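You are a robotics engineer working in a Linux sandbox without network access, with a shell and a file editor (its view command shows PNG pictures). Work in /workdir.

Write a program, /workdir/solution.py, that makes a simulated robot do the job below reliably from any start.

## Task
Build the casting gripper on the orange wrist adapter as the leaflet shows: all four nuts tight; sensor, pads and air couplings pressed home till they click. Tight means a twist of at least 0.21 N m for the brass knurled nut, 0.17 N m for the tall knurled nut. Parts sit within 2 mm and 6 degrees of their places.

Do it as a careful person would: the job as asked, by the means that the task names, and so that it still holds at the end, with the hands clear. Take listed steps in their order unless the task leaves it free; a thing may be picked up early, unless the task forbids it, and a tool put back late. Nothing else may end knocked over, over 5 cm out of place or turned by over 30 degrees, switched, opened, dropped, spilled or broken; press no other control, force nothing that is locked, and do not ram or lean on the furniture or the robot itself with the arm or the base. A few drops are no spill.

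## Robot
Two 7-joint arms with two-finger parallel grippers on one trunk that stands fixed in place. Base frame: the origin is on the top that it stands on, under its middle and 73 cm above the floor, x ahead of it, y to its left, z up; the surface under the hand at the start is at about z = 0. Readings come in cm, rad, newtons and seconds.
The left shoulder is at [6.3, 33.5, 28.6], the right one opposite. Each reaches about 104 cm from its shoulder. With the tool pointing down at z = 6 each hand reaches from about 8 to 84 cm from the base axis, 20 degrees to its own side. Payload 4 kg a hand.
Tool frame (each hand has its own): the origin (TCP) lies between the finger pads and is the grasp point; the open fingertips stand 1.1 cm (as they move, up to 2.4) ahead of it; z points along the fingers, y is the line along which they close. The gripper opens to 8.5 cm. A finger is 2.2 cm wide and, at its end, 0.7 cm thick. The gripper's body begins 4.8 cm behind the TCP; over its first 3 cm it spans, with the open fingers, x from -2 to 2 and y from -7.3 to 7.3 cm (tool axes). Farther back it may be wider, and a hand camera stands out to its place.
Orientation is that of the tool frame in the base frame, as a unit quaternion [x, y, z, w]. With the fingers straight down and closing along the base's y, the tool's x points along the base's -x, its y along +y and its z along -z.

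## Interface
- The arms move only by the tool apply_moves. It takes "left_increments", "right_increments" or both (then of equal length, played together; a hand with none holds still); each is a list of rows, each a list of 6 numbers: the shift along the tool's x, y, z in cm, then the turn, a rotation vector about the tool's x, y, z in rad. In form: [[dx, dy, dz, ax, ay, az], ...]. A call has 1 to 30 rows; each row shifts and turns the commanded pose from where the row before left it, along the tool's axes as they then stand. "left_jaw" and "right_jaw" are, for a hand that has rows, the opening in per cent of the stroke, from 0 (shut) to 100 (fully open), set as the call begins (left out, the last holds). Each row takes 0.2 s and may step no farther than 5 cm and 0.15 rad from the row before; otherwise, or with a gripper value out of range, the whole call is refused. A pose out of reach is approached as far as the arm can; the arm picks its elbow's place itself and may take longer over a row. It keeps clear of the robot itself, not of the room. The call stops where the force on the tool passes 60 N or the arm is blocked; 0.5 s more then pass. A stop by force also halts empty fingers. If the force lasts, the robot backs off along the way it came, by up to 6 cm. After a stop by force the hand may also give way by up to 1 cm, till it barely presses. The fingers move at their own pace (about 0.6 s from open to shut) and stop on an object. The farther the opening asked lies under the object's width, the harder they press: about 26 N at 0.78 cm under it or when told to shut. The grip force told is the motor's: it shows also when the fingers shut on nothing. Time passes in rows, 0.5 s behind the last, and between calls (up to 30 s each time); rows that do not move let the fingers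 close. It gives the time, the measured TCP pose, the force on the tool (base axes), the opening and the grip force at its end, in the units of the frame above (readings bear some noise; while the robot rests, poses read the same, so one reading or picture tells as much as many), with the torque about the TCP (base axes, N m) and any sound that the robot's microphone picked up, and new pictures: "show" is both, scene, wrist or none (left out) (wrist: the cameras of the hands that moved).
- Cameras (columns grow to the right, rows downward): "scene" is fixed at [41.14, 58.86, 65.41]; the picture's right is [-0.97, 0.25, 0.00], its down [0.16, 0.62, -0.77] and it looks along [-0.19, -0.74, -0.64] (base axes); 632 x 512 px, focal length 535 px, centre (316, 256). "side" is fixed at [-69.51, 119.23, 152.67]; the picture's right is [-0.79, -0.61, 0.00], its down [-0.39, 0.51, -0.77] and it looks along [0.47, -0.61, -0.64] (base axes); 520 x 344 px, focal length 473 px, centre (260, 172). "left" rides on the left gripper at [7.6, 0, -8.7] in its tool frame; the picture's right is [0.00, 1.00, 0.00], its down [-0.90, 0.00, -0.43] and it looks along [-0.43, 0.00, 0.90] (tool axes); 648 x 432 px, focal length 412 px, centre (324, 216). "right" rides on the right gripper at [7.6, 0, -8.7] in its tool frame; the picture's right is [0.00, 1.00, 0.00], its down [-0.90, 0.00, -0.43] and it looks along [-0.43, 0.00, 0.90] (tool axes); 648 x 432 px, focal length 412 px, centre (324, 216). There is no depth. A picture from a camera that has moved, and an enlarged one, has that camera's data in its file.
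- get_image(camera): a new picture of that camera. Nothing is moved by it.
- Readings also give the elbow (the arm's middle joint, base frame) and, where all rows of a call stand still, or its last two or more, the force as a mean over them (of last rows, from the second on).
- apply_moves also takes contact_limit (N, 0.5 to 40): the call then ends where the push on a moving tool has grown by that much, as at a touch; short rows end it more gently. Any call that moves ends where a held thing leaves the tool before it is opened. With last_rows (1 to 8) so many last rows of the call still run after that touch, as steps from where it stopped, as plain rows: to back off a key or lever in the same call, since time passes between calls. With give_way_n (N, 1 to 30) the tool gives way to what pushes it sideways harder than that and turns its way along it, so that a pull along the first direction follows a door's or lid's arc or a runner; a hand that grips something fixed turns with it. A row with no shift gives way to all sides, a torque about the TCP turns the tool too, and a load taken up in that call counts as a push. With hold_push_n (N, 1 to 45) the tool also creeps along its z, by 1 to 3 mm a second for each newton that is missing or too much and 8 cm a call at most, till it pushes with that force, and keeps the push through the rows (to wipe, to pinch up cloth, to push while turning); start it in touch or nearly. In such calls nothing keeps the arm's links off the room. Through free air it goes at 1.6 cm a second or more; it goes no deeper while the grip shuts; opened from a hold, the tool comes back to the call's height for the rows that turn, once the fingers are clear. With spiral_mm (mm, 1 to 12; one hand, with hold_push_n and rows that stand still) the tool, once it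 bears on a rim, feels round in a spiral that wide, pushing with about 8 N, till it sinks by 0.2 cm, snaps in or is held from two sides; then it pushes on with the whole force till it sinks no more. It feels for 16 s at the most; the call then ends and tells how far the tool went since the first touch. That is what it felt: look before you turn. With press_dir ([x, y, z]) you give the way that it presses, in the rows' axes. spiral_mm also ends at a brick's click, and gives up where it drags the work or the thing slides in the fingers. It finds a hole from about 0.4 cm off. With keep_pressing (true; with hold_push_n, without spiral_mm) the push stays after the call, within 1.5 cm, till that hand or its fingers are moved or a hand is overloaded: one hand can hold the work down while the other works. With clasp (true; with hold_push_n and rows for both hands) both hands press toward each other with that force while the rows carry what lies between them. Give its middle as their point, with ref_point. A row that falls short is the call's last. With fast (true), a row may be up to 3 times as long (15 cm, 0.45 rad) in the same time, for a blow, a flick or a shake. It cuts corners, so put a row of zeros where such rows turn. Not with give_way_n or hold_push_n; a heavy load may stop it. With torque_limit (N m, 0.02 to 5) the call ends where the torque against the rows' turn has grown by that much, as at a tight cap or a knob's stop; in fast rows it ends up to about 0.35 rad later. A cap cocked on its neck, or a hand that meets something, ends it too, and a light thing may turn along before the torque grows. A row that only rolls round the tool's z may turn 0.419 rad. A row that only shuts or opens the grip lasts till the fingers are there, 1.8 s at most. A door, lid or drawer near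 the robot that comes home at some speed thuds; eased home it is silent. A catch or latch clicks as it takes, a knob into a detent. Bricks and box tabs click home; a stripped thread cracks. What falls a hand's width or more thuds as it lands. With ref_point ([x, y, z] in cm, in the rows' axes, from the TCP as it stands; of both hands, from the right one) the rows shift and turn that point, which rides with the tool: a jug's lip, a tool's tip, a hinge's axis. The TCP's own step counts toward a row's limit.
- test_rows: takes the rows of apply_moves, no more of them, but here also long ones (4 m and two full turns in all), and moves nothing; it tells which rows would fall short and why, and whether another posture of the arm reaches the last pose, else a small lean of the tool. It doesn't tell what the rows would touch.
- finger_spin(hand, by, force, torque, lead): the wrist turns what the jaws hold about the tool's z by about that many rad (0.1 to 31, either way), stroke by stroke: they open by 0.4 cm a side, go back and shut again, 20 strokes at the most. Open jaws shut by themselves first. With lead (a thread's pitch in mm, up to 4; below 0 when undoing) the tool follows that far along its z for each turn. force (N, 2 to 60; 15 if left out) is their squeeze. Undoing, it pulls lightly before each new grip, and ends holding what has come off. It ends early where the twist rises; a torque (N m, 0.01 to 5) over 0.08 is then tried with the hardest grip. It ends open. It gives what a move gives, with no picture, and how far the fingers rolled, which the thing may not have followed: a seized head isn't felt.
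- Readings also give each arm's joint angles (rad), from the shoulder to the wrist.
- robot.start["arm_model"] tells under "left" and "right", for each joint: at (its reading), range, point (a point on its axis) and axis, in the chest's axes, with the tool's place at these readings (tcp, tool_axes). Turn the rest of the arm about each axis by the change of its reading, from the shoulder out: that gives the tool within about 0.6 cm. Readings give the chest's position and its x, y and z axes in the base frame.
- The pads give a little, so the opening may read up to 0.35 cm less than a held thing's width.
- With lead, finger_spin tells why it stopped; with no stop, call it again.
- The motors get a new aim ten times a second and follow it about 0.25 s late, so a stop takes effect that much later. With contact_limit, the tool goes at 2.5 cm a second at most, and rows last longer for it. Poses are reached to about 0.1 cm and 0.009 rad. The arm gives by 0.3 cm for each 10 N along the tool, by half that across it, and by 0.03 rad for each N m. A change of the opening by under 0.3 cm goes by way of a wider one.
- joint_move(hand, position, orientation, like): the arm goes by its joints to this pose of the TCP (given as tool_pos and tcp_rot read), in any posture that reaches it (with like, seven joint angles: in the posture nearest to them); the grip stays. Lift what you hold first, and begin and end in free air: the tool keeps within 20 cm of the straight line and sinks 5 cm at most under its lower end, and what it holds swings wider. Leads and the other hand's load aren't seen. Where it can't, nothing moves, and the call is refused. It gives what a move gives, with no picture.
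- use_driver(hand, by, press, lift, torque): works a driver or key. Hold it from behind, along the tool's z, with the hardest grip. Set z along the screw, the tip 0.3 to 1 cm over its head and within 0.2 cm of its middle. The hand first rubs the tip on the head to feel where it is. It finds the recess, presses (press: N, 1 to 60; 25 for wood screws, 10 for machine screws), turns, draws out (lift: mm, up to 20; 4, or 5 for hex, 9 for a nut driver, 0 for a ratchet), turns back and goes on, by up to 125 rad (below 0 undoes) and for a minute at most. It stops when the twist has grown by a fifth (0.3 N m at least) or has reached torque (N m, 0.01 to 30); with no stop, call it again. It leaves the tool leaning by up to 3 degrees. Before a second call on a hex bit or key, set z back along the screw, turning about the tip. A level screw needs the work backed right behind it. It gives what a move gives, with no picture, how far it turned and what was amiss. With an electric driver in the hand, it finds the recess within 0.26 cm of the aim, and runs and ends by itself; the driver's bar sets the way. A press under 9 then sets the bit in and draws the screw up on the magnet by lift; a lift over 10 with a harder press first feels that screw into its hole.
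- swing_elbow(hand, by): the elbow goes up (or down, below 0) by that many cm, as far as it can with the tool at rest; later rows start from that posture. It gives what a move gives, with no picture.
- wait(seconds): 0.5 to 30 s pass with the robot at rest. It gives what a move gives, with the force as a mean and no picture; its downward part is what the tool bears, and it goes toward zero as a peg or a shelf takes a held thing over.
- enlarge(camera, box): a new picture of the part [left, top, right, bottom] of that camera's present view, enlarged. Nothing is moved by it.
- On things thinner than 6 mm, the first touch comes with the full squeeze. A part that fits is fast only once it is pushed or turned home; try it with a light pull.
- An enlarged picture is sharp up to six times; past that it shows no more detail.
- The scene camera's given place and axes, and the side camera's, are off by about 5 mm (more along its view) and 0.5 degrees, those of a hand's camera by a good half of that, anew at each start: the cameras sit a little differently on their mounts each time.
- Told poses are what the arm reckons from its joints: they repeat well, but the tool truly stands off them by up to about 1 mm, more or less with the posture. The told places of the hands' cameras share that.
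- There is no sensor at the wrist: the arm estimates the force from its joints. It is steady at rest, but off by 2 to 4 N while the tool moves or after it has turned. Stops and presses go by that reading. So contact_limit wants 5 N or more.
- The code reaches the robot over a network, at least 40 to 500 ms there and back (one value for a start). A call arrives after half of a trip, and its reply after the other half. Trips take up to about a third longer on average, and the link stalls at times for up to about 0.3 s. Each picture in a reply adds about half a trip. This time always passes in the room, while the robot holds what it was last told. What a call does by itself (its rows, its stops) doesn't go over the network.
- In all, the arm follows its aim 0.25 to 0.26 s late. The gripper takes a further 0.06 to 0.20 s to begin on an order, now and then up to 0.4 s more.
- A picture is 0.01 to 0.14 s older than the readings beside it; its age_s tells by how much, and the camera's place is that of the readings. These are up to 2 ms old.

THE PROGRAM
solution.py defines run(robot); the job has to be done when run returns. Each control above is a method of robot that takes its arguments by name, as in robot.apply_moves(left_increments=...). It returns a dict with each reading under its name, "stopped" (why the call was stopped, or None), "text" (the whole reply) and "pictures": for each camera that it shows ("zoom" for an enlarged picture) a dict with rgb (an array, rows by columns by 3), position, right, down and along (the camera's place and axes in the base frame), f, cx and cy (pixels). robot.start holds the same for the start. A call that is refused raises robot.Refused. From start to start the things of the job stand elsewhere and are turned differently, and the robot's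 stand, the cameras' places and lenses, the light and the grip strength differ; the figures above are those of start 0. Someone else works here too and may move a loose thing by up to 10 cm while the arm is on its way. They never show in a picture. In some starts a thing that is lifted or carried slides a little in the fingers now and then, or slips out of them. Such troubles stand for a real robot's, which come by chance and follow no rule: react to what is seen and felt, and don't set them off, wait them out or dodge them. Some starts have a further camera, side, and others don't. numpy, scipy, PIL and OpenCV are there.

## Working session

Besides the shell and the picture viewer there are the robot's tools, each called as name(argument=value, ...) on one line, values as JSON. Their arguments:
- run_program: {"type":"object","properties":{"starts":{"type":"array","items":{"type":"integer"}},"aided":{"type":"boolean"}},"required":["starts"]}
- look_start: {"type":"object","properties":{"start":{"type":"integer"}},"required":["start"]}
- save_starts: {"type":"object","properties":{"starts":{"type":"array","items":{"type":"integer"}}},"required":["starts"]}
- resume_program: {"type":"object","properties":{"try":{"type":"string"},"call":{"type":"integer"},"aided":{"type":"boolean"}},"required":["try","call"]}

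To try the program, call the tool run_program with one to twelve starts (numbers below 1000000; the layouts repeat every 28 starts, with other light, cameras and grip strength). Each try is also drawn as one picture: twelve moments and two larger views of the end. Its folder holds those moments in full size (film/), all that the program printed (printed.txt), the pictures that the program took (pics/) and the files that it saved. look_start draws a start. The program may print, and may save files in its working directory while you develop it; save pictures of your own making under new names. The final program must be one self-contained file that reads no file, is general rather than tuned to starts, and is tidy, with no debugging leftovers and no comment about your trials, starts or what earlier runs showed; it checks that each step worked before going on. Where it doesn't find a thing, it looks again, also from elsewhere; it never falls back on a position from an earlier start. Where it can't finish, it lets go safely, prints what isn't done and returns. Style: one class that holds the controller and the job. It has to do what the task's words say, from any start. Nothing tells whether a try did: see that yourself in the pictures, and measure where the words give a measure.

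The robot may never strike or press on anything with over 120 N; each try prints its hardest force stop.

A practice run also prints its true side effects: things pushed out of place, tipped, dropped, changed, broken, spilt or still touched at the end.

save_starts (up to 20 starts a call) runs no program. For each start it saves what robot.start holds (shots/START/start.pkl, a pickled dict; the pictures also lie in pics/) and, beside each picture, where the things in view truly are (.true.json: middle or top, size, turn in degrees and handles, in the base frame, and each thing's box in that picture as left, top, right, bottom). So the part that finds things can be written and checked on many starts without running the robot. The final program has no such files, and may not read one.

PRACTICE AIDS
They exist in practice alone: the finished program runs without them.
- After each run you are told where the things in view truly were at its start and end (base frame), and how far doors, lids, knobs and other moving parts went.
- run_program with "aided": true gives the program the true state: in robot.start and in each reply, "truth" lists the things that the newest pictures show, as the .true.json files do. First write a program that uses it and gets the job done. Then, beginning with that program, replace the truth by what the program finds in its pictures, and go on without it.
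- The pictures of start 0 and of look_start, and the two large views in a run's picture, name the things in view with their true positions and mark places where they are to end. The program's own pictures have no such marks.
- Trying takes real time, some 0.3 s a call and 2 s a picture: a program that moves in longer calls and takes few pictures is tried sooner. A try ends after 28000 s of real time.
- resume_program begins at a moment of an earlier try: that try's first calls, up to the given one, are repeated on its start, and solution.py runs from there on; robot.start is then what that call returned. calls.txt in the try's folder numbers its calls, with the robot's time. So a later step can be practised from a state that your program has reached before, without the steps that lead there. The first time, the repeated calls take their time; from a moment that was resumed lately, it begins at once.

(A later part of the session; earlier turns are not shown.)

```bash
cd /workdir/dev; cat p5_find.py p5b_identify.py
```

```text
# ---------------------------------------------------------------- finding things

HUES = {"red": (10, 42), "orange": (42, 66), "brass": (66, 105), "blue": (-140, -90)}


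def colour_mask(view, colour, least=0.3):
    tones = view.tones - np.median(view.tones[::4, ::4], axis=(0, 1))
    hue = np.degrees(np.arctan2(tones[..., 2], tones[..., 1]))
    return (hue > HUES[colour][0]) & (hue < HUES[colour][1]) & (np.hypot(tones[..., 1], tones[..., 2]) > least)


def orange_place(views):
    """The place on the table that most looks like the orange plate, or None."""
    grid = np.dstack(np.meshgrid(np.arange(10.0, 55), np.arange(-100.0, 100), [1.0], indexing="ij"))
    votes = sum(sample(colour_mask(view, "orange").astype(np.float32), project(view, grid)[0]) for view in views)
    votes = cv2.blur(np.minimum(votes, 2) ** 2, (17, 17))
    return grid.reshape(-1, 3)[votes.argmax()] if votes.max() > 0.1 else None


def blob_pixels(view, colour, least_area):
    _, _, stats, centres = cv2.connectedComponentsWithStats(colour_mask(view, colour).astype(np.uint8))
    return centres[1:][stats[1:, cv2.CC_STAT_AREA] >= least_area]


def find_adapter(view):
    """The adapter's pose, from its red and blue ports and its edges, or None."""
    best = (0.3, None)
    reds, blues = (on_level(view, blob_pixels(view, colour, 40), BAR) for colour in ("red", "blue"))
    for red, blue in itertools.product(reds, blues):
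        if abs(np.linalg.norm(blue - red) - 2 * PORT[1]) < 0.8:
            frame = pose((red + blue) / 2, axes_from(EZ, np.cross(blue - red, EZ))) @ pose((-PORT[0], 0, -BAR))
            frame = fit(ADAPTER, frame, [view], (0.8, 0.6, 0.4, 0.3, 0.2, 0.15), (1, 1, 0.5, 1e-3, 1e-3, 0.2))
            best = max(best, (np.divide(*agreement(ADAPTER, frame, [view], 0.2)), frame), key=lambda pair: pair[0])
    return best[1]


STATIONS = (-42, -28, -14, 0, 14, 28, 42)
CELL = 0.25
PLAN = np.dstack(np.meshgrid(np.arange(-34, 26, CELL), np.arange(-56, 56, CELL), [0.0], indexing="ij"))


def is_floor(solid):
    return solid.colour == "board" or solid is ADAPTER.solids[0]


def unexplained(view, things, on_top=False):
    """A mask of what the view shows beside the robot and the things. What a part may lie on hides only its edges."""
    mask = np.ones(view.rgb.shape[:2], np.uint8)
    for item in [*view.screens, *things]:
        bearing = [is_floor(solid) or (on_top and solid.colour in ("orange", "blue", "metal", "black")) for solid in item.shape.solids]
        for solid in itertools.compress(item.shape.solids, np.logical_not(bearing)):
            pixels, depth = project(view, np.maximum(carry(item.frame, solid.rim), [-np.inf, -np.inf, 0]))
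            if np.sum(depth > 1.5) > 2:
                cv2.fillConvexPoly(mask, cv2.convexHull(pixels[depth > 1.5].round().astype(np.int32)), 0)
        if any(bearing):
            drawn = drawn_edges(view, item.shape, item.frame)
            run = drawn.normals[:, ::-1] * [1, -1] * (0.6 * drawn.lengths * view.f / drawn.depth)[:, None]
            cv2.polylines(mask, list(np.stack([drawn.pixels - run, drawn.pixels + run], 1).round().astype(np.int32)), False, 0)
    pixels, depth = project(view, view.robot[:, :3])
    for pixel, radius in zip(pixels[depth > 8], (view.robot[:, 3] * view.f * np.linalg.norm(view.robot[:, :3] - view.camera[:3, 3], axis=1) / depth ** 2)[depth > 8]):
        cv2.circle(mask, pixel.round().astype(int).tolist(), int(radius), 0, -1)
    grow = int(2 + 0.15 * view.f / view.camera[2, 3])
    return cv2.erode(mask, cv2.getStructuringElement(cv2.MORPH_ELLIPSE, (2 * grow + 1,) * 2)).astype(np.float32)


def from_above(views, masks, images, points, blur):
    """What the images show at the points of a plan, averaged over the views where the masks allow."""
    pixels = [project(view, points)[0] for view in views]
    total = sum(sample(image * mask, p) for image, mask, p in zip(images, masks, pixels))
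    count = sum(sample(mask, p) for mask, p in zip(masks, pixels))
    return cv2.GaussianBlur(total, (0, 0), blur / CELL) / (cv2.GaussianBlur(count, (0, 0), blur / CELL) + 0.3)


def best_rectangle(plan, points, allowed, size, yaws):
    """The pose of the rectangle that stands out most from what lies around it in a plan."""
    reach = np.arange(-int(np.hypot(*size) / 2 / CELL) - 8, int(np.hypot(*size) / 2 / CELL) + 9) * CELL
    around, best = np.dstack(np.meshgrid(reach, reach, [0.0], indexing="ij")), (0, None)
    for yaw in yaws:
        gap = (np.abs(around @ turn(yaw * EZ))[..., :2] - np.divide(size, 2)).max(axis=2)
        kernel = -np.sign(gap) * (np.abs(gap) < 1.5)
        scores = cv2.filter2D(plan, -1, (kernel / (kernel > 0).sum()).astype(np.float32)) * allowed
        best = max(best, (scores.max(), pose(points.reshape(-1, 3)[scores.argmax()] * [1, 1, 0], turn(yaw * EZ))), key=lambda pair: pair[0])
    return best[1]


def paleness(view):
    tone = view.tones[..., 0]
    return np.clip(tone - np.percentile(tone[::4, ::4], 45), 0, 0.4)


def business(view):
    layer = view.layers[0]
    return layer.power / (layer.power + 6 * layer.faint ** 2)


LEVEL = (1, 1, 1e-3, 1e-4, 1e-4, 0.2)


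def find_furniture(views, adapter):
    """The two parts boards and the leaflet."""
    masks, images = [unexplained(view, [adapter]) for view in views], [paleness(view) for view in views]
    ground = carry(adapter.frame, PLAN)
    plan = from_above(views, masks, images, ground + 1.5 * EZ, 0.3)
    boards = []
    for side in (-1, 1):
        frame = best_rectangle(plan, ground, (PLAN[..., 0] < 6) & (np.abs(PLAN[..., 1] - 27 * side) < 13), (24, 15), np.arange(0, np.pi, 0.07))
        boards.append(thing(BOARD, fit(BOARD, frame, views, (0.9, 0.6, 0.4, 0.25, 0.15), LEVEL, [adapter]), "board"))
    plan = from_above(views, masks, images, ground, 0.3)
    frame = best_rectangle(plan, ground, (PLAN[..., 0] > 11) & (np.abs(PLAN[..., 1]) < 28), (5, 42), np.arange(-0.4, 0.4, 0.03))
    frame = fit(LEAFLET_FACE, frame @ pose((-2.5, 0, 0), LEAFLET_LEAN), views, (0.9, 0.6, 0.4, 0.25, 0.15), LEVEL, [adapter])
    return boards + [thing(LEAFLET, frame, "leaflet")]


def ground_level(points, things):
    """The height of what lies under each point: the table, a board, or the top of something that stands upright."""
    level = np.zeros(np.shape(points)[:-1])
    for item in things:
        own = local(item.frame, points)
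        if is_level(item) and item.frame[2, 2] > 0 and np.linalg.norm((own - item.shape.middle)[..., :2], axis=-1).min() < item.shape.radius:
            for solid in item.shape.solids:
                over = solid_gap(solid, own * [1, 1, 0] + (solid.high[2] - 0.2) * EZ) < -0.15
                over &= is_floor(solid) | (own[..., 2] > solid.high[2] - 0.5)
                level = np.maximum(level, over * (item.frame[2, 3] + solid.high[2]))
    return level


def peaks(plan, points, least):
    tops = (plan >= cv2.dilate(plan, np.ones((13, 13)))) & (plan > least)
    order = np.argsort(-plan[tops])
    return list(zip(plan[tops][order], points[tops][order]))


def plan_of(views, things, adapter, on_top, images, blur):
    """A plan of what the images show just above the ground beside the things, or on top of them; and the plan's points."""
    ground = carry(adapter.frame, PLAN)
    level = ground_level(ground + 20 * on_top * EZ, things)
    points = ground + (level + 1.3)[..., None] * EZ
    plan = from_above(views, [unexplained(view, things, on_top) for view in views], images, points, blur)
    return plan * ((level > 3) & (shape_gap(HALO, PLAN) < 0) if on_top else ground[..., 0] > -2), points


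def blue_spot(views, things, adapter, on_top):
    """The middle of the longest blue thing that isn't among the things, or None."""
    images = [colour_mask(view, "blue", 0.2).astype(np.float32) for view in views]
    frame = best_rectangle(*plan_of(views, things, adapter, on_top, images, 0.4), True, (5, 26), np.arange(0, np.pi, 0.07))
    return None if frame is None else frame[:3, 3] + (3 + BAR * on_top) * EZ


def busy_spots(views, things, adapter):
    """Places where the views show something that the things don't account for, the clearest first."""
    return peaks(*plan_of(views, things, adapter, False, [business(view) for view in views], 1.0), 0.12)


SURE = 3.5
TILTS = {"ring": (0, 30, 90), "brass nut": (0, 25, 53, 90, 180), "sensor": (0, 25, 87, 180), "tall nut": (0, 25, 80, 180),
         "pad": (0, 30, 90, 128, 180), "blue coupling": (0, 25, 87, 180), "red coupling": (0, 25, 87, 180)}
LEANS = {"finger": [(0, 0), (0, -10), (0, 10), (0, -22), (0, 22), *itertools.product((-18, 18), (-16, 0, 16)),
                    (90, 0), (-90, 0), (0, -90), (0, -70), (0, -115), (180, 38)],
         "body": [(0, 0), (2, 0), (90, 0), (-90, 0), (160, 0), (-160, 0)]}
COLOURS = {"ring": "brass", "brass nut": "brass", "sensor": "yellow", "tall nut": "black", "pad": "white", "finger": "metal",
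           "body": "blue", "blue coupling": "blue", "red coupling": "red"}


def attitudes(kind):
    """The ways that a part can stand, lie or lean, as axes."""
    leans = LEANS.get(kind) or [(0, tilt) for tilt in TILTS[kind]]
    for roll, pitch in np.radians(leans):
        count = 24 if kind == "finger" else 48 if kind == "body" else 1 + int(23 * np.sin(pitch))
        for yaw in np.arange(count) * 2 * np.pi / count:
            yield turn(yaw * EZ) @ turn(pitch * EY) @ turn(roll * EX)


def has_colour(view, colour):
    if colour in ("brass", "yellow", "red", "blue"):
        return colour_mask(view, "brass" if colour == "yellow" else colour, 0.22)
    tones = view.tones - np.median(view.tones[::4, ::4], axis=(0, 1))
    grey = np.hypot(tones[..., 1], tones[..., 2]) < 0.22
    dark = view.tones[..., 0] < np.log(25 + 48)
    return grey & (dark if colour == "black" else ~dark if colour == "white" else True)


def colour_share(view, part, things):
    """How much of the part's main colour shows where it should."""
    mask = np.zeros(view.rgb.shape[:2], np.uint8)
    for solid in sorted(part.shape.solids, key=lambda s: s.colour != COLOURS[part.kind]):
        hull = cv2.convexHull(project(view, carry(part.frame, solid.rim))[0].round().astype(np.int32))
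        cv2.fillConvexPoly(mask, hull, int(solid.colour == COLOURS[part.kind]))
    pixels = np.argwhere(mask)[:, ::-1]
    pixels = pixels[::len(pixels) // 150 + 1]
    if not len(pixels):
        return 0.5
    points = on_level(view, pixels, carry(part.frame, part.shape.middle)[2])
    shown = ~np.any([hidden(t.shape, local(t.frame, points), local(t.frame, view.camera[:3, 3])) for t in view.screens + things], axis=0)
    return (has_colour(view, COLOURS[part.kind])[pixels[shown, 1], pixels[shown, 0]].sum() + 2) / (shown.sum() + 4)


WAYS = doubled(np.array([heading(a)[:2] for a in np.arange(8) * np.pi / 8]))


def ridge_windows(layer, free, reach):
    """For each direction and pixel, how clearly edges of that direction show within reach around the pixel."""
    maps, free = [], cv2.resize(free, layer.power.shape[::-1])
    faint = min(layer.faint, faintness(layer.power[free >= free.max()]))
    for way in WAYS:
        power = np.sqrt(layer.power) * np.maximum(unit(layer.edges) @ way, 0)
        ridge = np.maximum(power - 1.15 * cv2.GaussianBlur(power, (0, 0), 1.6), 0) ** 2
        clear = cv2.blur(cv2.dilate(ridge / (ridge + 0.5 * faint ** 2), np.ones((3, 3))), (3, 3))
        maps.append(np.pad(clear * free + 0.25 * (1 - free), reach, constant_values=0.22))
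    return np.lib.stride_tricks.sliding_window_view(np.array(maps, np.float32), (2 * reach + 1,) * 2, axis=(1, 2))


def may_hang(kind, axes):
    """How deep a part can hang by its collar, in a hole of a board or on its edge."""
    return float(axes[2, 2] > 0.98 and (kind == "sensor" or "coupling" in kind))


def resting(view, pixel, kind, axes, things, on_top):
    """A part in this attitude, with its middle seen at the pixel, at each height where something could bear it."""
    shape = SHAPES[kind]
    points, last = (shape.points - shape.middle) @ axes.T, -np.inf
    for level in (0, PLATE, BOARD.high[2], *np.arange(3.2, 11, 1.0) * on_top):
        middle = on_level(view, pixel, level - points[:, 2].min())
        heights = middle[2] + points[:, 2] - ground_level(middle + points * [0.8, 0.8, 1], things)
        if -0.7 < heights.min() < 0.9 and middle[2] - heights.min() > last + 0.4:
            last = middle[2] - heights.min()
            yield thing(shape, pose(on_level(view, pixel, last) - axes @ shape.middle, axes), kind)
    middle = on_level(view, pixel, BOARD.high[2] - may_hang(kind, axes) - points[:, 2].min())
    if may_hang(kind, axes) and np.any(np.abs(ground_level(middle + 2 * points, things) - BOARD.high[2]) < 0.1):
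        yield thing(shape, pose(middle - axes @ shape.middle, axes), kind)


def guesses(view, spot, kinds, things, radius, on_top):
    """For each kind whose colour shows near the spot, a few poses in which its edges meet those of the view."""
    (pixel, depth), free = project(view, spot), unexplained(view, things, on_top)
    layer = layer_for(view, view.f / depth / 9)
    reach = int(radius * view.f / depth / layer.scale)
    windows = ridge_windows(layer, free, reach)[..., ::2, ::2]
    near = free * (np.linalg.norm(np.dstack(np.indices(free.shape)[::-1]) - pixel, axis=2) < reach * layer.scale)
    for kind in kinds:
        if np.sum(near * has_colour(view, COLOURS[kind])) * (depth / view.f) ** 2 < 0.25:
            continue
        shape, found = SHAPES[kind], []
        for axes in attitudes(kind):
            drawn = drawn_edges(view, shape, pose(spot - axes @ shape.middle, axes))
            some = slice(None, None, len(drawn.points) // 90 + 1)
            x, y = (drawn.pixels[some] / layer.scale).astype(int).T
            way = np.argmax(doubled(drawn.normals[some]) @ WAYS.T, axis=1)
            scores = np.tensordot(drawn.lengths[some], windows[way, y, x] - 0.25, 1) * some.step
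            shift = np.array(np.unravel_index(scores.argmax(), scores.shape))[::-1] * 2 - reach
            found.append((scores.max(), pixel + shift * layer.scale, axes))
        found.sort(key=lambda guess: -guess[0])
        for _, at, axes in found[:4 + len(found) // 120] + [guess for guess in found if guess[2][2, 2] > 0.99999][:1]:
            yield from (part for part in resting(view, at, kind, axes, things, on_top) if colour_share(view, part, []) > 0.3)


def gap_below(part, things):
    points = carry(part.frame, part.shape.points)
    return np.min(points[:, 2] - ground_level(points, things))


def leans_on_nothing(part, things):
    """Whether a part that is nearly upright touches none of the things above its foot."""
    points = placed([part.frame], part_balls(part.shape))[0]
    return abs(part.frame[2, 2]) > 0.85 and gap_to_things(points[None, points[:, 2] > points[:, 2].min() + 0.5], things)[0] > 0.45


def nearby(part, things, gap=4.0):
    return [t for t in things if gap_to_place(middle_of(part), [t], part.shape.radius) < gap]


def variants(part, things):
    """The part as it is, and set level on the ground if it leans a little, or free to lean if it is level."""
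    yield part
    axes, middle = part.frame[:3, :3], middle_of(part)
    if is_level(part):
        yield thing(part.shape, moved(part.frame, np.array([0, 0, 0, 0.01, 0, 0]), middle), part.kind)
    elif abs(axes[2, 2]) > 0.87:
        axes = axes_from(np.sign(axes[2, 2]) * EZ, axes[:, 0])
        level = thing(part.shape, pose(middle - axes @ part.shape.middle, axes), part.kind)
        yield thing(part.shape, shifted(level.frame, -gap_below(level, things) * EZ), part.kind)


def judged(part, close, far, things):
    """The part fitted to close and far views, with a score for how well they bear it out.

    A level part stays level; one that leans is brought down on the ground, if that is near.
    """
    screens, level = nearby(part, things), is_level(part)
    part = thing(part.shape, fit(part.shape, part.frame, close + far, (min(part.shape.radius / 5 + 0.1, 0.8), 0.5, 0.4, 0.3, 0.3, 0.2, 0.2, 0.12, 0.12),
                                 LEVEL if level else (0.6, 0.6, 0.6, 0.3, 0.3, 0.3), screens), part.kind)
    gap, hangs = gap_below(part, things), may_hang(part.kind, part.frame)
    if not level and not hangs and 0.1 < abs(gap) < 0.6:
        ray = middle_of(part) - close[-1].camera[:3, 3]
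        part.frame = fit(part.shape, shifted(part.frame, -gap * ray / ray[2]), close + far, (0.2, 0.12), (0.3, 0.3, 1e-3, 0.02, 0.02, 0.02), screens)
        gap = gap_below(part, things)
    evidence = sum(np.dot(agreement(part.shape, part.frame, views, 0.12, screens), (1, -0.3)) / max(len(views), 1) for views in (close, far))
    colour = np.mean([colour_share(view, part, screens) for view in close])
    part.score = (evidence + level * (1 + 0.1 * abs(evidence)) - 20 * max(0, 0.7 - colour)
                  - 5 * max(0, gap - 0.3 - 0.3 * hangs, -gap - 0.3 - hangs) - 2 * (not level and leans_on_nothing(part, screens)))
    part.views = close
    return part


def alike(a, b, within=0.7):
    axis = angle(a.frame[:3, 2], b.frame[:3, 2])
    return (a.kind == b.kind and np.linalg.norm(middle_of(a) - middle_of(b)) < within
            and (min(axis, np.pi - axis) if a.kind == "ring" else axis) < 0.45)


def showing(views, place, things, count):
    """The views that show a place best."""
    clear = [v for v in views if in_picture(v, project(v, place)[0], 15) and not any(
        hidden(t.shape, local(t.frame, place[None]), local(t.frame, v.camera[:3, 3]))[0] for t in v.screens + things)]
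    return sorted(clear, key=lambda v: project(v, place)[1] / v.f)[:count]


def ranked(parts, close, far, things):
    """The distinct ones among guessed parts, fitted and scored, the likeliest first."""
    parts = sorted((judged(part, close, far, things) for part in parts), key=lambda part: -part.score)
    return [part for k, part in enumerate(parts)
            if not any(alike(part, better, 0.35) and is_level(part) == is_level(better) for better in parts[:k])][:5]


def held_pose(shape, before, view):
    """The pose of a part between the fingers, which may have slid or swung since, and how much of it the view bears out.

    A view hardly tells a shift along its line of sight, so the least change that explains it is taken.
    """
    axes, pivot = view.tool[:3, :3], carry(view.tool, 1.5 * EZ)
    expected = agreement(shape, before, [view])[1]

    def shown(frame):
        found, length = agreement(shape, frame, [view], 0.12)
        return found / max(length, 0.8 * expected)

    def merit(frame):
        across, _, along = np.abs((carry(frame @ inverse(before), pivot) - pivot) @ axes)
        return shown(frame) - 0.3 * min(across, 0.4) - 0.15 * min(along, 0.4) - 0.3 * min(apart(frame, before)[1], 0.2)

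    best = fit(shape, before, [view], (0.25, 0.2, 0.12, 0.08, 0.06), (0.08, 0.06, 0.01, 0.03, 0.04, 0.03), axes=axes)
    for starts, play in (([(0, 0, 0), (0, 0.6, 0), (0, 0, 0.25), (0, 0, -0.25)], 0.01),
                         (itertools.product((-0.5, 0, 0.5), (-0.5, 0.4, 1.2), np.arange(-2, 3) * 0.3), 0.15)):
        slid = [fit(shape, moved(before, np.r_[axes @ (x, 0, z), tilt * axes[:, 1]], pivot), [view],
                    (0.5, 0.4, 0.3, 0.2, 0.12, 0.08, 0.06), (play, 0.06, 0.4, 0.03, 0.2, 0.03), axes=axes) for x, z, tilt in starts]
        best = max([best] + slid, key=merit)
        if shown(best) > 0.45:
            break
    return best, shown(best)
```

```bash
cd /workdir/dev; cat p5c_grasp.py p6_motion.py
```

```text
# ---------------------------------------------------------------- grasps

STANDOFF = 7.5
HOVER = 4.5
TOUCHING = 0.1


def symmetries(kind):
    """The turns about its upright axis that leave a part as it is."""
    count = {"finger": 1, "body": 2}.get(kind, 24)
    return np.array([pose(axes=turn(2 * np.pi * k / count * EZ)) for k in range(count)])


def tool_poses(point, closing, down, width, pitches, depths, offsets):
    """Poses of the tool on a part, pitched away from down; the fingertips reach past the point by the depths."""
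    down = unit(down - closing * (down @ closing))
    tools = np.tile(np.eye(4), (len(pitches), 1, 1))
    tools[:, :3, :3] = np.column_stack([np.cross(closing, down), closing, down]) @ turn(np.outer(pitches, EY))
    tools[:, :3, 3] = point + tools[:, :3, 0] * np.reshape(offsets, (-1, 1)) + tools[:, :3, 2] * np.reshape(depths - fingertip(width), (-1, 1))
    return tools


def make_grip(tool, width, play, cost, **more):
    return Record(tool=tool, width=width, opening=width + 2 * play, cost=cost + 10 * (0.7 - play), **more)


@functools.lru_cache(maxsize=None)
def fitting_grips(kind):
    """The grips, from above, with which a part can be fitted; those that differ only by its symmetry share a plain pose."""
    width, tip = KINDS[kind].width, KINDS[kind].tip
    if kind == "body":
        options = [((0, y, tip + 0.8), EX, pitch, 0.8, 4 * abs(y) + 30 * abs(pitch))
                   for y in (0, -2.5, 2.5, -5, 5) for pitch in (0, -0.25, 0.25, -0.5, 0.5)]
    elif kind == "finger":
        options = [((x, 0, z), side * EY, 0, 0, cost) for side in (1, -1) for x, z, cost in ((2.2, tip, 0), (1.6, 1.2, 8))]
    else:
        options = [((0, 0, tip + 1.1 * abs(pitch)), EY, pitch, 0, 100 * abs(pitch)) for pitch in (0, -0.12, 0.12)]
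    plains = [(tool_poses(point, closing, -EZ, width, [pitch], depth, 0)[0], cost) for point, closing, pitch, depth, cost in options]
    return [make_grip(spin @ plain, width, play, cost, plain=plain)
            for plain, cost in plains for spin in symmetries(kind) for play in (0.7, 0.4)]


def holds(part):
    """Where a part can be held: points on it, each with the line along which the fingers close, the width and a cost."""
    kind, shape = KINDS[part.kind], part.shape
    if part.kind == "body":
        return [((0, y, kind.waist), EX, kind.width, 2.5 * abs(y)) for y in (0, -3, 3, -6, 6)]
    if part.kind == "finger":
        return [((0.9, 0, 2.3), EY, 2.4, 0), ((1.1, 0, 1.1), EY, 2.4, 0), ((4.2, 0, 0.45), EY, 2.4, 4),
                ((0.9, 0, 2.5), EX, 1.8, 0), ((3.8, 0, 0.4), EZ, 0.8, 4), ((2.9, 0, 0.4), EX, 5.8, 8)]
    level = axes_from(EZ, part.frame[2, :3])[:, 1]
    bands = [(kind.waist, kind.width, 0), (kind.waist + 0.3 + 0.2 * (part.kind == "pad"), kind.width, 3)]
    bands += [(1.4, 1.48, 4)] * (part.kind == "tall nut")
    return ([(z * EZ, spin[:3, :3] @ level, width, cost) for z, width, cost in bands for spin in symmetries(part.kind)[:12]]
            + [(shape.middle, EZ, shape.high[2], 4)])


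def rests(part, closing, upright):
    """The sides of a part that may point up when it is set down, each with its slant from a true rest."""
    if upright:
        ups, rocks = [EZ, -EZ][:1 + (part.kind == "ring")], KINDS[part.kind].rocks
        return [(turn(slant * closing) @ up, abs(slant)) for up in ups for slant in {0, -rocks, rocks} if abs(up @ closing) < 0.1]
    across = np.cross(closing, EZ) if abs(closing[2]) < 0.1 else part.frame[2, :3] * [1, 1, 0]
    ups = {"finger": [EX, EY, -EY], "body": []}.get(part.kind, [unit(across), -unit(across)])
    return [(up, 0) for up in ups if abs(up @ closing) < 0.1]


def moving_grips(part, upright, count, random):
    """Grips with which a part can be taken and set down on the table, upright or lying; rest is its pose there."""
    down, found = -part.frame[2, :3], []
    options = [(point, side * closing, width, cost, up, slant) for point, closing, width, cost in holds(part) for side in (1, -1)
               if abs(down @ closing) < 0.45 for up, slant in rests(part, closing, upright) if angle(up, -down) < 2.0]
    for point, closing, width, cost, up, slant in options:
        pitches, depths, offsets, plays = random.uniform([-1.15, 0.25, -0.8, 0.3], [1.15, 1, 0.8, 0.9], (count // len(options) + 1, 4)).T
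        tools, plays = tool_poses(point, closing, down, width, pitches, depths, offsets), np.minimum(plays, 0.7).round(1)
        leans = np.array([angle(tools[:, :3, 2], way) for way in (down, -up)])
        rest = pose(-np.min(part.shape.points @ up) * EZ, axes_from(up, closing).T)
        keep = np.flatnonzero(leans.max(axis=0) < 1.15)
        if not len(keep):
            continue
        gaps = np.minimum(*(lowest(hands_at(frame @ tools[keep], width)) for frame in (rest, part.frame)))
        keep, gaps = keep[gaps > TOUCHING], gaps[gaps > TOUCHING]
        if len(keep):
            fits = gap_to_things(hands_at(tools[keep], width), [thing(part.shape, pose())]) > -0.07
            costs = cost + 8 * abs(down @ closing) + 18 * slant + 6 * (leans ** 2).sum(axis=0) + 8 * (1 - depths) + 4 * np.abs(offsets)
            found += [make_grip(tools[i], width, plays[i], costs[i] + 12 * max(0.45 - gap, 0), rest=rest)
                      for i, gap in zip(keep[fits], gaps[fits])]
    return found


def standoff(tool):
    """The pose from which the hand goes in to grip."""
    return backed(tool, STANDOFF / max(-tool[2, 2], 0.6))


def strain(joints):
    """What a posture costs for fine work: a stretched arm is soft, and joints near their ends leave no room to correct."""
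    elbow, roll = joints[..., 3], np.abs(joints[..., 6])
    return 25 * np.maximum(1.0 - elbow, 0) + 40 * np.maximum(elbow - 2.4, 0) + 10 * np.maximum(roll - 2.6, 0)


def way_out(part, grip, things):
    """The tool's poses that take a gripped part out from among the things, or None."""
    tool, best = part.frame @ grip.tool, (-0.4, None)
    sideways = [0.35 * EZ + length * heading(a) for length in (2, 4.5, 7) for a in np.arange(8) * np.pi / 4]
    for first in [EZ, -4 * tool[:3, 2], *sideways]:
        way = [shifted(tool, first), shifted(tool, first + (STANDOFF - first[2]) * EZ)]
        tools = np.array([tool] + through([tool] + way, step=0.5))
        gaps = gap_to_things(placed(tools @ inverse(grip.tool), part_balls(part.shape)), things)
        wanted = np.minimum(gaps[0] - 0.05 + 0.25 * np.linalg.norm(tools[:, :3, 3] - tool[:3, 3], axis=1), 0.25)
        slack = min(np.min(gaps - wanted), 4 * gap_to_things(hands_at(tools, grip.width), things).min())
        if slack >= 0:
            return way
        best = max(best, (slack, way), key=lambda pair: pair[0])
    return best[1]


class CastingGripperJob:
    """The controller of both arms, and the job that they do. A step that goes wrong raises a RuntimeError."""

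    def __init__(self, robot):
        self.robot, self.readings = robot, dict(robot.start)
        self.arms = {hand: read_arm(robot.start, hand) for hand in HANDS}
        self.lenses = {hand: [robot.start["pictures"][hand][key] for key in ("f", "cx", "cy")] for hand in HANDS}
        self.errors = {hand: Record(mount=np.eye(4), offset=np.zeros(3), bias=np.zeros(3), pairs=[]) for hand in HANDS}
        self.aims = {hand: self.told(hand) for hand in HANDS}
        self.openings = dict.fromkeys(HANDS, WIDE_OPEN)
        self.held = dict.fromkeys(HANDS)
        self.random = np.random.default_rng(0)
        self.sounds = ""
        self.adapter, self.steps, self.last_seen = None, leaflet_steps(), {}
        self.room, self.furniture, self.loose, self.fitted = [thing(TABLE, pose())], [], [], []

    # ------------------------------------------------------------ readings and controls

    def call(self, control, **arguments):
        try:
            reply = getattr(self.robot, control)(**arguments)
        except self.robot.Refused as refusal:
            raise RuntimeError(f"{control} was refused: {refusal}") from refusal
        self.readings.update(reply)
        self.sounds += str(reply.get("heard", ""))
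        return reply

    def told(self, hand):
        return pose(self.readings[f"{hand}_tool_pos"], Rotation.from_quat(self.readings[f"{hand}_tcp_rot"]).as_matrix())

    def correction(self, hand):
        return self.errors[hand].offset + self.errors[hand].bias

    def tool(self, hand):
        return shifted(self.told(hand), self.correction(hand))

    def aim(self, hand):
        return shifted(self.aims[hand], self.correction(hand))

    def joints(self, hand):
        return np.array(self.readings[f"{hand}_joint angles"])

    def width(self, hand):
        return self.readings[f"{hand}_grip_width"]

    def play(self, hand, path, opening=None, **options):
        """Leads the tool along a path of poses; tells why it was stopped, if it was."""
        path = [shifted(step, -self.correction(hand)) for step in path]
        if opening is not None:
            self.openings[hand] = opening
            options[f"{hand}_jaw"] = float(np.clip(opening / WIDE_OPEN * 100, 0, 100))
        for first in range(0, len(path), 30):
            start, part = self.aims[hand], path[first:first + 30]
            stopped = self.call("apply_moves", **{f"{hand}_increments": rows_along(start, part)}, **options)["stopped"]
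            self.aims[hand] = self.told(hand) if stopped else part[-1]
            if stopped and "on the row's line" in stopped:
                self.aims[hand] = min(through([start] + part, step=0.02, swing=0.01),
                                      key=lambda passed: np.dot(apart(passed, self.told(hand)), (1, 2)))
            self.check_hold(hand, stopped)
            if stopped:
                return stopped
        return None

    def check_hold(self, hand, stopped):
        part = self.held[hand]
        if part and (self.width(hand) < part.grip.width / 2 or "left the tool" in str(stopped)):
            part.frame, self.held[hand] = self.tool(hand) @ part.in_hand, None
            self.lose(part)
            raise RuntimeError(f"the {part.kind} slipped out of the {hand} hand")

    def move(self, hand, goal, opening=None, step=4.8, **options):
        return self.play(hand, line(self.aim(hand), goal, step), opening, **options)

    def look(self, hand, target=None, span=None):
        """A view from a hand's camera; with a target, enlarged to show span cm around it."""
        picture = None
        if target is not None:
            x, y, depth = local(self.tool(hand) @ CAMERA, target)
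            scale, centre = self.lenses[hand][0] / max(depth, 1), np.array(self.lenses[hand][1:])
            half = centre * max(span * scale / centre[1], 1 / 3)
            if half[1] < 0.85 * centre[1]:
                middle = np.clip(centre + np.array([x, y]) * scale, half, 2 * centre - half)
                picture = self.call("enlarge", camera=hand, box=[int(v) for v in (*middle - half, *middle + half)])["pictures"]["zoom"]
        view = make_view(picture or self.call("get_image", camera=hand)["pictures"][hand], hand, self.errors[hand])
        view.tool = tool_by_camera(view.told, self.told(hand), self.errors[hand])
        view.screens = [thing(finger_screen(round(max(self.width(hand), 0), 1)), view.tool)]
        view.robot = np.vstack([MAST, *map(column_balls, self.arms.values()), self.arm_balls(OTHER[hand], self.joints(OTHER[hand]))[0]])
        return view

    # ------------------------------------------------------------ moving through free space

    def scenery(self, without=None):
        """The known things on the table."""
        return [t for t in self.furniture + self.fitted + self.loose if t is not without]

    def things(self, without=None):
        return self.room + self.scenery(without)

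    def arm_balls(self, hand, joints):
        """Balls that fill an arm, its hand and what it holds, for rows of joint angles."""
        joints, part = np.atleast_2d(joints), self.held[hand]
        tools = forward(self.arms[hand], joints)[0]
        load = [placed(tools @ part.in_hand, part_balls(part.shape))] if part else []
        return np.hstack([hands_at(tools, self.width(hand)), link_balls(self.arms[hand], joints), *load])

    def clearance(self, hand, tools, joints, openings, things):
        """For each pose, how far the hand and its arm stay from the things and from the robot's standing parts."""
        palm, links = hands_at(tools, openings), link_balls(self.arms[hand], joints)
        standing = np.vstack([MAST, column_balls(self.arms[OTHER[hand]])])
        return np.min([gap_to_things(palm, things), gap_to_things(links, things) - 0.5,
                       gap_to_balls(np.hstack([palm, links]), standing) - SELF_GAP,
                       gap_to_balls(palm, column_balls(self.arms[hand])) - SELF_GAP], axis=0)

    def room_at(self, hand, tools, openings, things):
        """The clearance at each pose (-FAR where the arm can't take it), and the joint angles there."""
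        tools = np.array(tools)
        joints, room = postures(self.arms[hand], tools)
        gaps, good = np.full(len(tools), -FAR), room > 0.08
        if good.any():
            gaps[good] = self.clearance(hand, tools[good], joints[good], np.broadcast_to(openings, len(tools))[good], things)
        return gaps, joints

    def surroundings(self):
        """What a travelling hand keeps clear of: the things, and the layers over them in which a stray part may lie."""
        layers = [thing(CLUTTER, pose())]
        if self.last_seen:
            layers.append(thing(HALO, shifted(self.adapter.frame, max(carry(t.frame, t.shape.high)[2] for t in self.fitted) * EZ)))
        return layers + self.things()

    def effort(self, hand, joints):
        """About how many seconds the arm needs to get to these joint angles."""
        return np.abs((joints - self.joints(hand)) * [2, 2, 1, 1.5, 1, 1, 1]).max(axis=-1) / 0.7

    def ways(self, hand, goal):
        """Paths to a goal, from the straight and low ones to detours."""
        arm, here = self.arms[hand], self.aim(hand)
        least = min(here[2, 3], goal[2, 3])
        for level in [least] + [z for z in (13, 17, 22, 28, 35) if z > least + 2]:
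            rise, arrival = line(here, raised(here, level)), raised(goal, level)
            (last,), room = postures(arm, [arrival])
            if room[0] > 0:
                across = sweep(arm, follow(arm, self.joints(hand), rise)[0][-1], last)[:-1]
                yield through([here] + rise * int(level > here[2, 3]) + across + [arrival] + [goal] * int(level > goal[2, 3]))
        first, last = self.joints(hand), postures(arm, [goal])[0][0]
        for _ in range(25):
            via = (first + last) / 2 + self.random.normal([0, -0.2, 0, 0, 0, 0, 0], [0.3, 0.2, 0, 0.3, 0.2, 0.3, 0.3])
            yield through([here] + sweep(arm, first, via) + sweep(arm, via, last)[:-1] + [goal])

    def route(self, hand, goal, opening):
        """A path to the goal that keeps clear of everything, or None."""
        arm, part, things, best = self.arms[hand], self.held[hand], self.surroundings(), (-np.inf, None)
        other = self.arm_balls(OTHER[hand], self.joints(OTHER[hand]))[0]
        standing = np.vstack([MAST, *map(column_balls, self.arms.values())])
        for path in self.ways(hand, goal):
            joints, miss = follow(arm, self.joints(hand), path)
            if miss > 2e-3 or joint_room(arm, joints[1:]).min() < min(0.03, joint_room(arm, joints[0])):
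                continue
            joints = np.insert(joints, range(1, len(joints)), (joints[1:] + joints[:-1]) / 2, axis=0)
            tools = forward(arm, joints)[0]
            gaps = np.minimum(self.clearance(hand, tools, joints, opening, things),
                              gap_to_balls(self.arm_balls(hand, joints), other) - SELF_GAP)
            if part:
                load = placed(tools @ part.in_hand, part_balls(part.shape))
                gaps = np.min([gaps, gap_to_things(load, things), gap_to_balls(load, standing) - SELF_GAP], axis=0)
            ramps = [gaps[end] - 0.15 + 0.1 * np.linalg.norm(tools[:, :3, 3] - tools[end, :3, 3], axis=1) for end in (0, -1)]
            slack = np.min(gaps - np.minimum(2.0, np.minimum(*ramps)))
            if slack >= 0:
                return path
            if gaps.min() > min(0.8, gaps[0] - 0.15, gaps[-1] - 0.15) and slack > best[0]:
                best = slack, path
        return best[1]

    def make_way(self, hand, swept):
        """Takes an arm to a place of rest, well away from the swept balls."""
        arm = self.arms[hand]
        side = np.sign(arm.shoulder[1])
        rests = [pose(arm.shoulder + reach * heading(side * a) + up * EZ, axes_from(-EZ, heading(side * a + roll)))
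                 for a in np.arange(-0.3, 1.8, 0.3) for reach, up in ((30, 3), (20, 10), (13, 20)) for roll in (-1.2, 0, 1.2)]
        gaps, joints = self.room_at(hand, rests, WIDE_OPEN, self.surroundings())
        worth = np.minimum(gap_to_balls(self.arm_balls(hand, joints), swept), 25) - self.effort(hand, joints)
        for index in sorted(np.flatnonzero(gaps > 3), key=lambda i: -worth[i])[:8]:
            path = self.route(hand, rests[index], self.openings[hand])
            if path:
                self.play(hand, path)
                return

    def set_posture(self, hand):
        """Lifts the hand into free air and brings the arm into the elbow-up posture there."""
        here = raised(self.tool(hand), 36)
        self.move(hand, here)
        bearing = np.arctan2(*(here[:3, 3] - self.arms[hand].shoulder)[1::-1])
        rests = [pose(np.minimum(here[:3, 3], [38, np.inf, 40]), axes_from(-EZ, heading(bearing + roll))) for roll in (-1.5, 0, 1.5)]
        joints, room = postures(self.arms[hand], rests)
        best = np.argmin(np.abs(joints - self.joints(hand)).max(axis=1) + 10 * (room < 0))
        self.call("joint_move", hand=hand, position=rests[best][:3, 3].tolist(), like=joints[best].tolist(),
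                  orientation=Rotation.from_matrix(rests[best][:3, :3]).as_quat().tolist())
        self.aims[hand] = rests[best]

    def travel(self, hand, goal, opening=None):
        """Takes the hand to a goal through free air; the other arm makes way if need be."""
        other, width = OTHER[hand], self.openings[hand] if opening is None else opening
        width = self.width(hand) if self.held[hand] else width
        swept = self.arm_balls(hand, np.linspace(self.joints(hand), postures(self.arms[hand], [goal])[0][0], 8)).reshape(-1, 4)
        if gap_to_balls(self.arm_balls(other, self.joints(other)), swept)[0] < 7:
            self.make_way(other, swept)
        for attempt in range(3):
            path = self.route(hand, goal, width)
            if not path:
                if attempt:
                    break
                self.set_posture(hand)
                continue
            stopped = self.play(hand, path, opening)
            if stopped:
                raise RuntimeError(f"the {hand} hand was stopped on its way: {stopped}")
            distance, twist = apart(self.tool(hand), goal)
            if distance < 0.4 and twist < 0.03:
                return
            self.aims[hand] = self.told(hand)
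            if np.linalg.norm(self.readings[f"{hand}_ft_force"]) > 18:
                raise RuntimeError(f"the {hand} hand met something on its way")
        raise RuntimeError(f"the {hand} hand finds no way to {goal[:3, 3].round()}")

    def go_and_look(self, hands, viewpoints, target=None, span=None):
        """A view from the handiest usable viewpoint, or None; viewpoints are pairs of a pose and a cost in seconds."""
        options = []
        for hand in hands:
            gaps, joints = self.room_at(hand, [tool for tool, _ in viewpoints], WIDE_OPEN, self.surroundings())
            options += [(viewpoints[i][1] + self.effort(hand, joints[i]), hand, i) for i in np.flatnonzero(gaps > 2)]
        for _, hand, index in sorted(options)[:3]:
            try:
                self.travel(hand, viewpoints[index][0], WIDE_OPEN)
            except RuntimeError:
                continue
            return self.look(hand, target, span)
        return None
```

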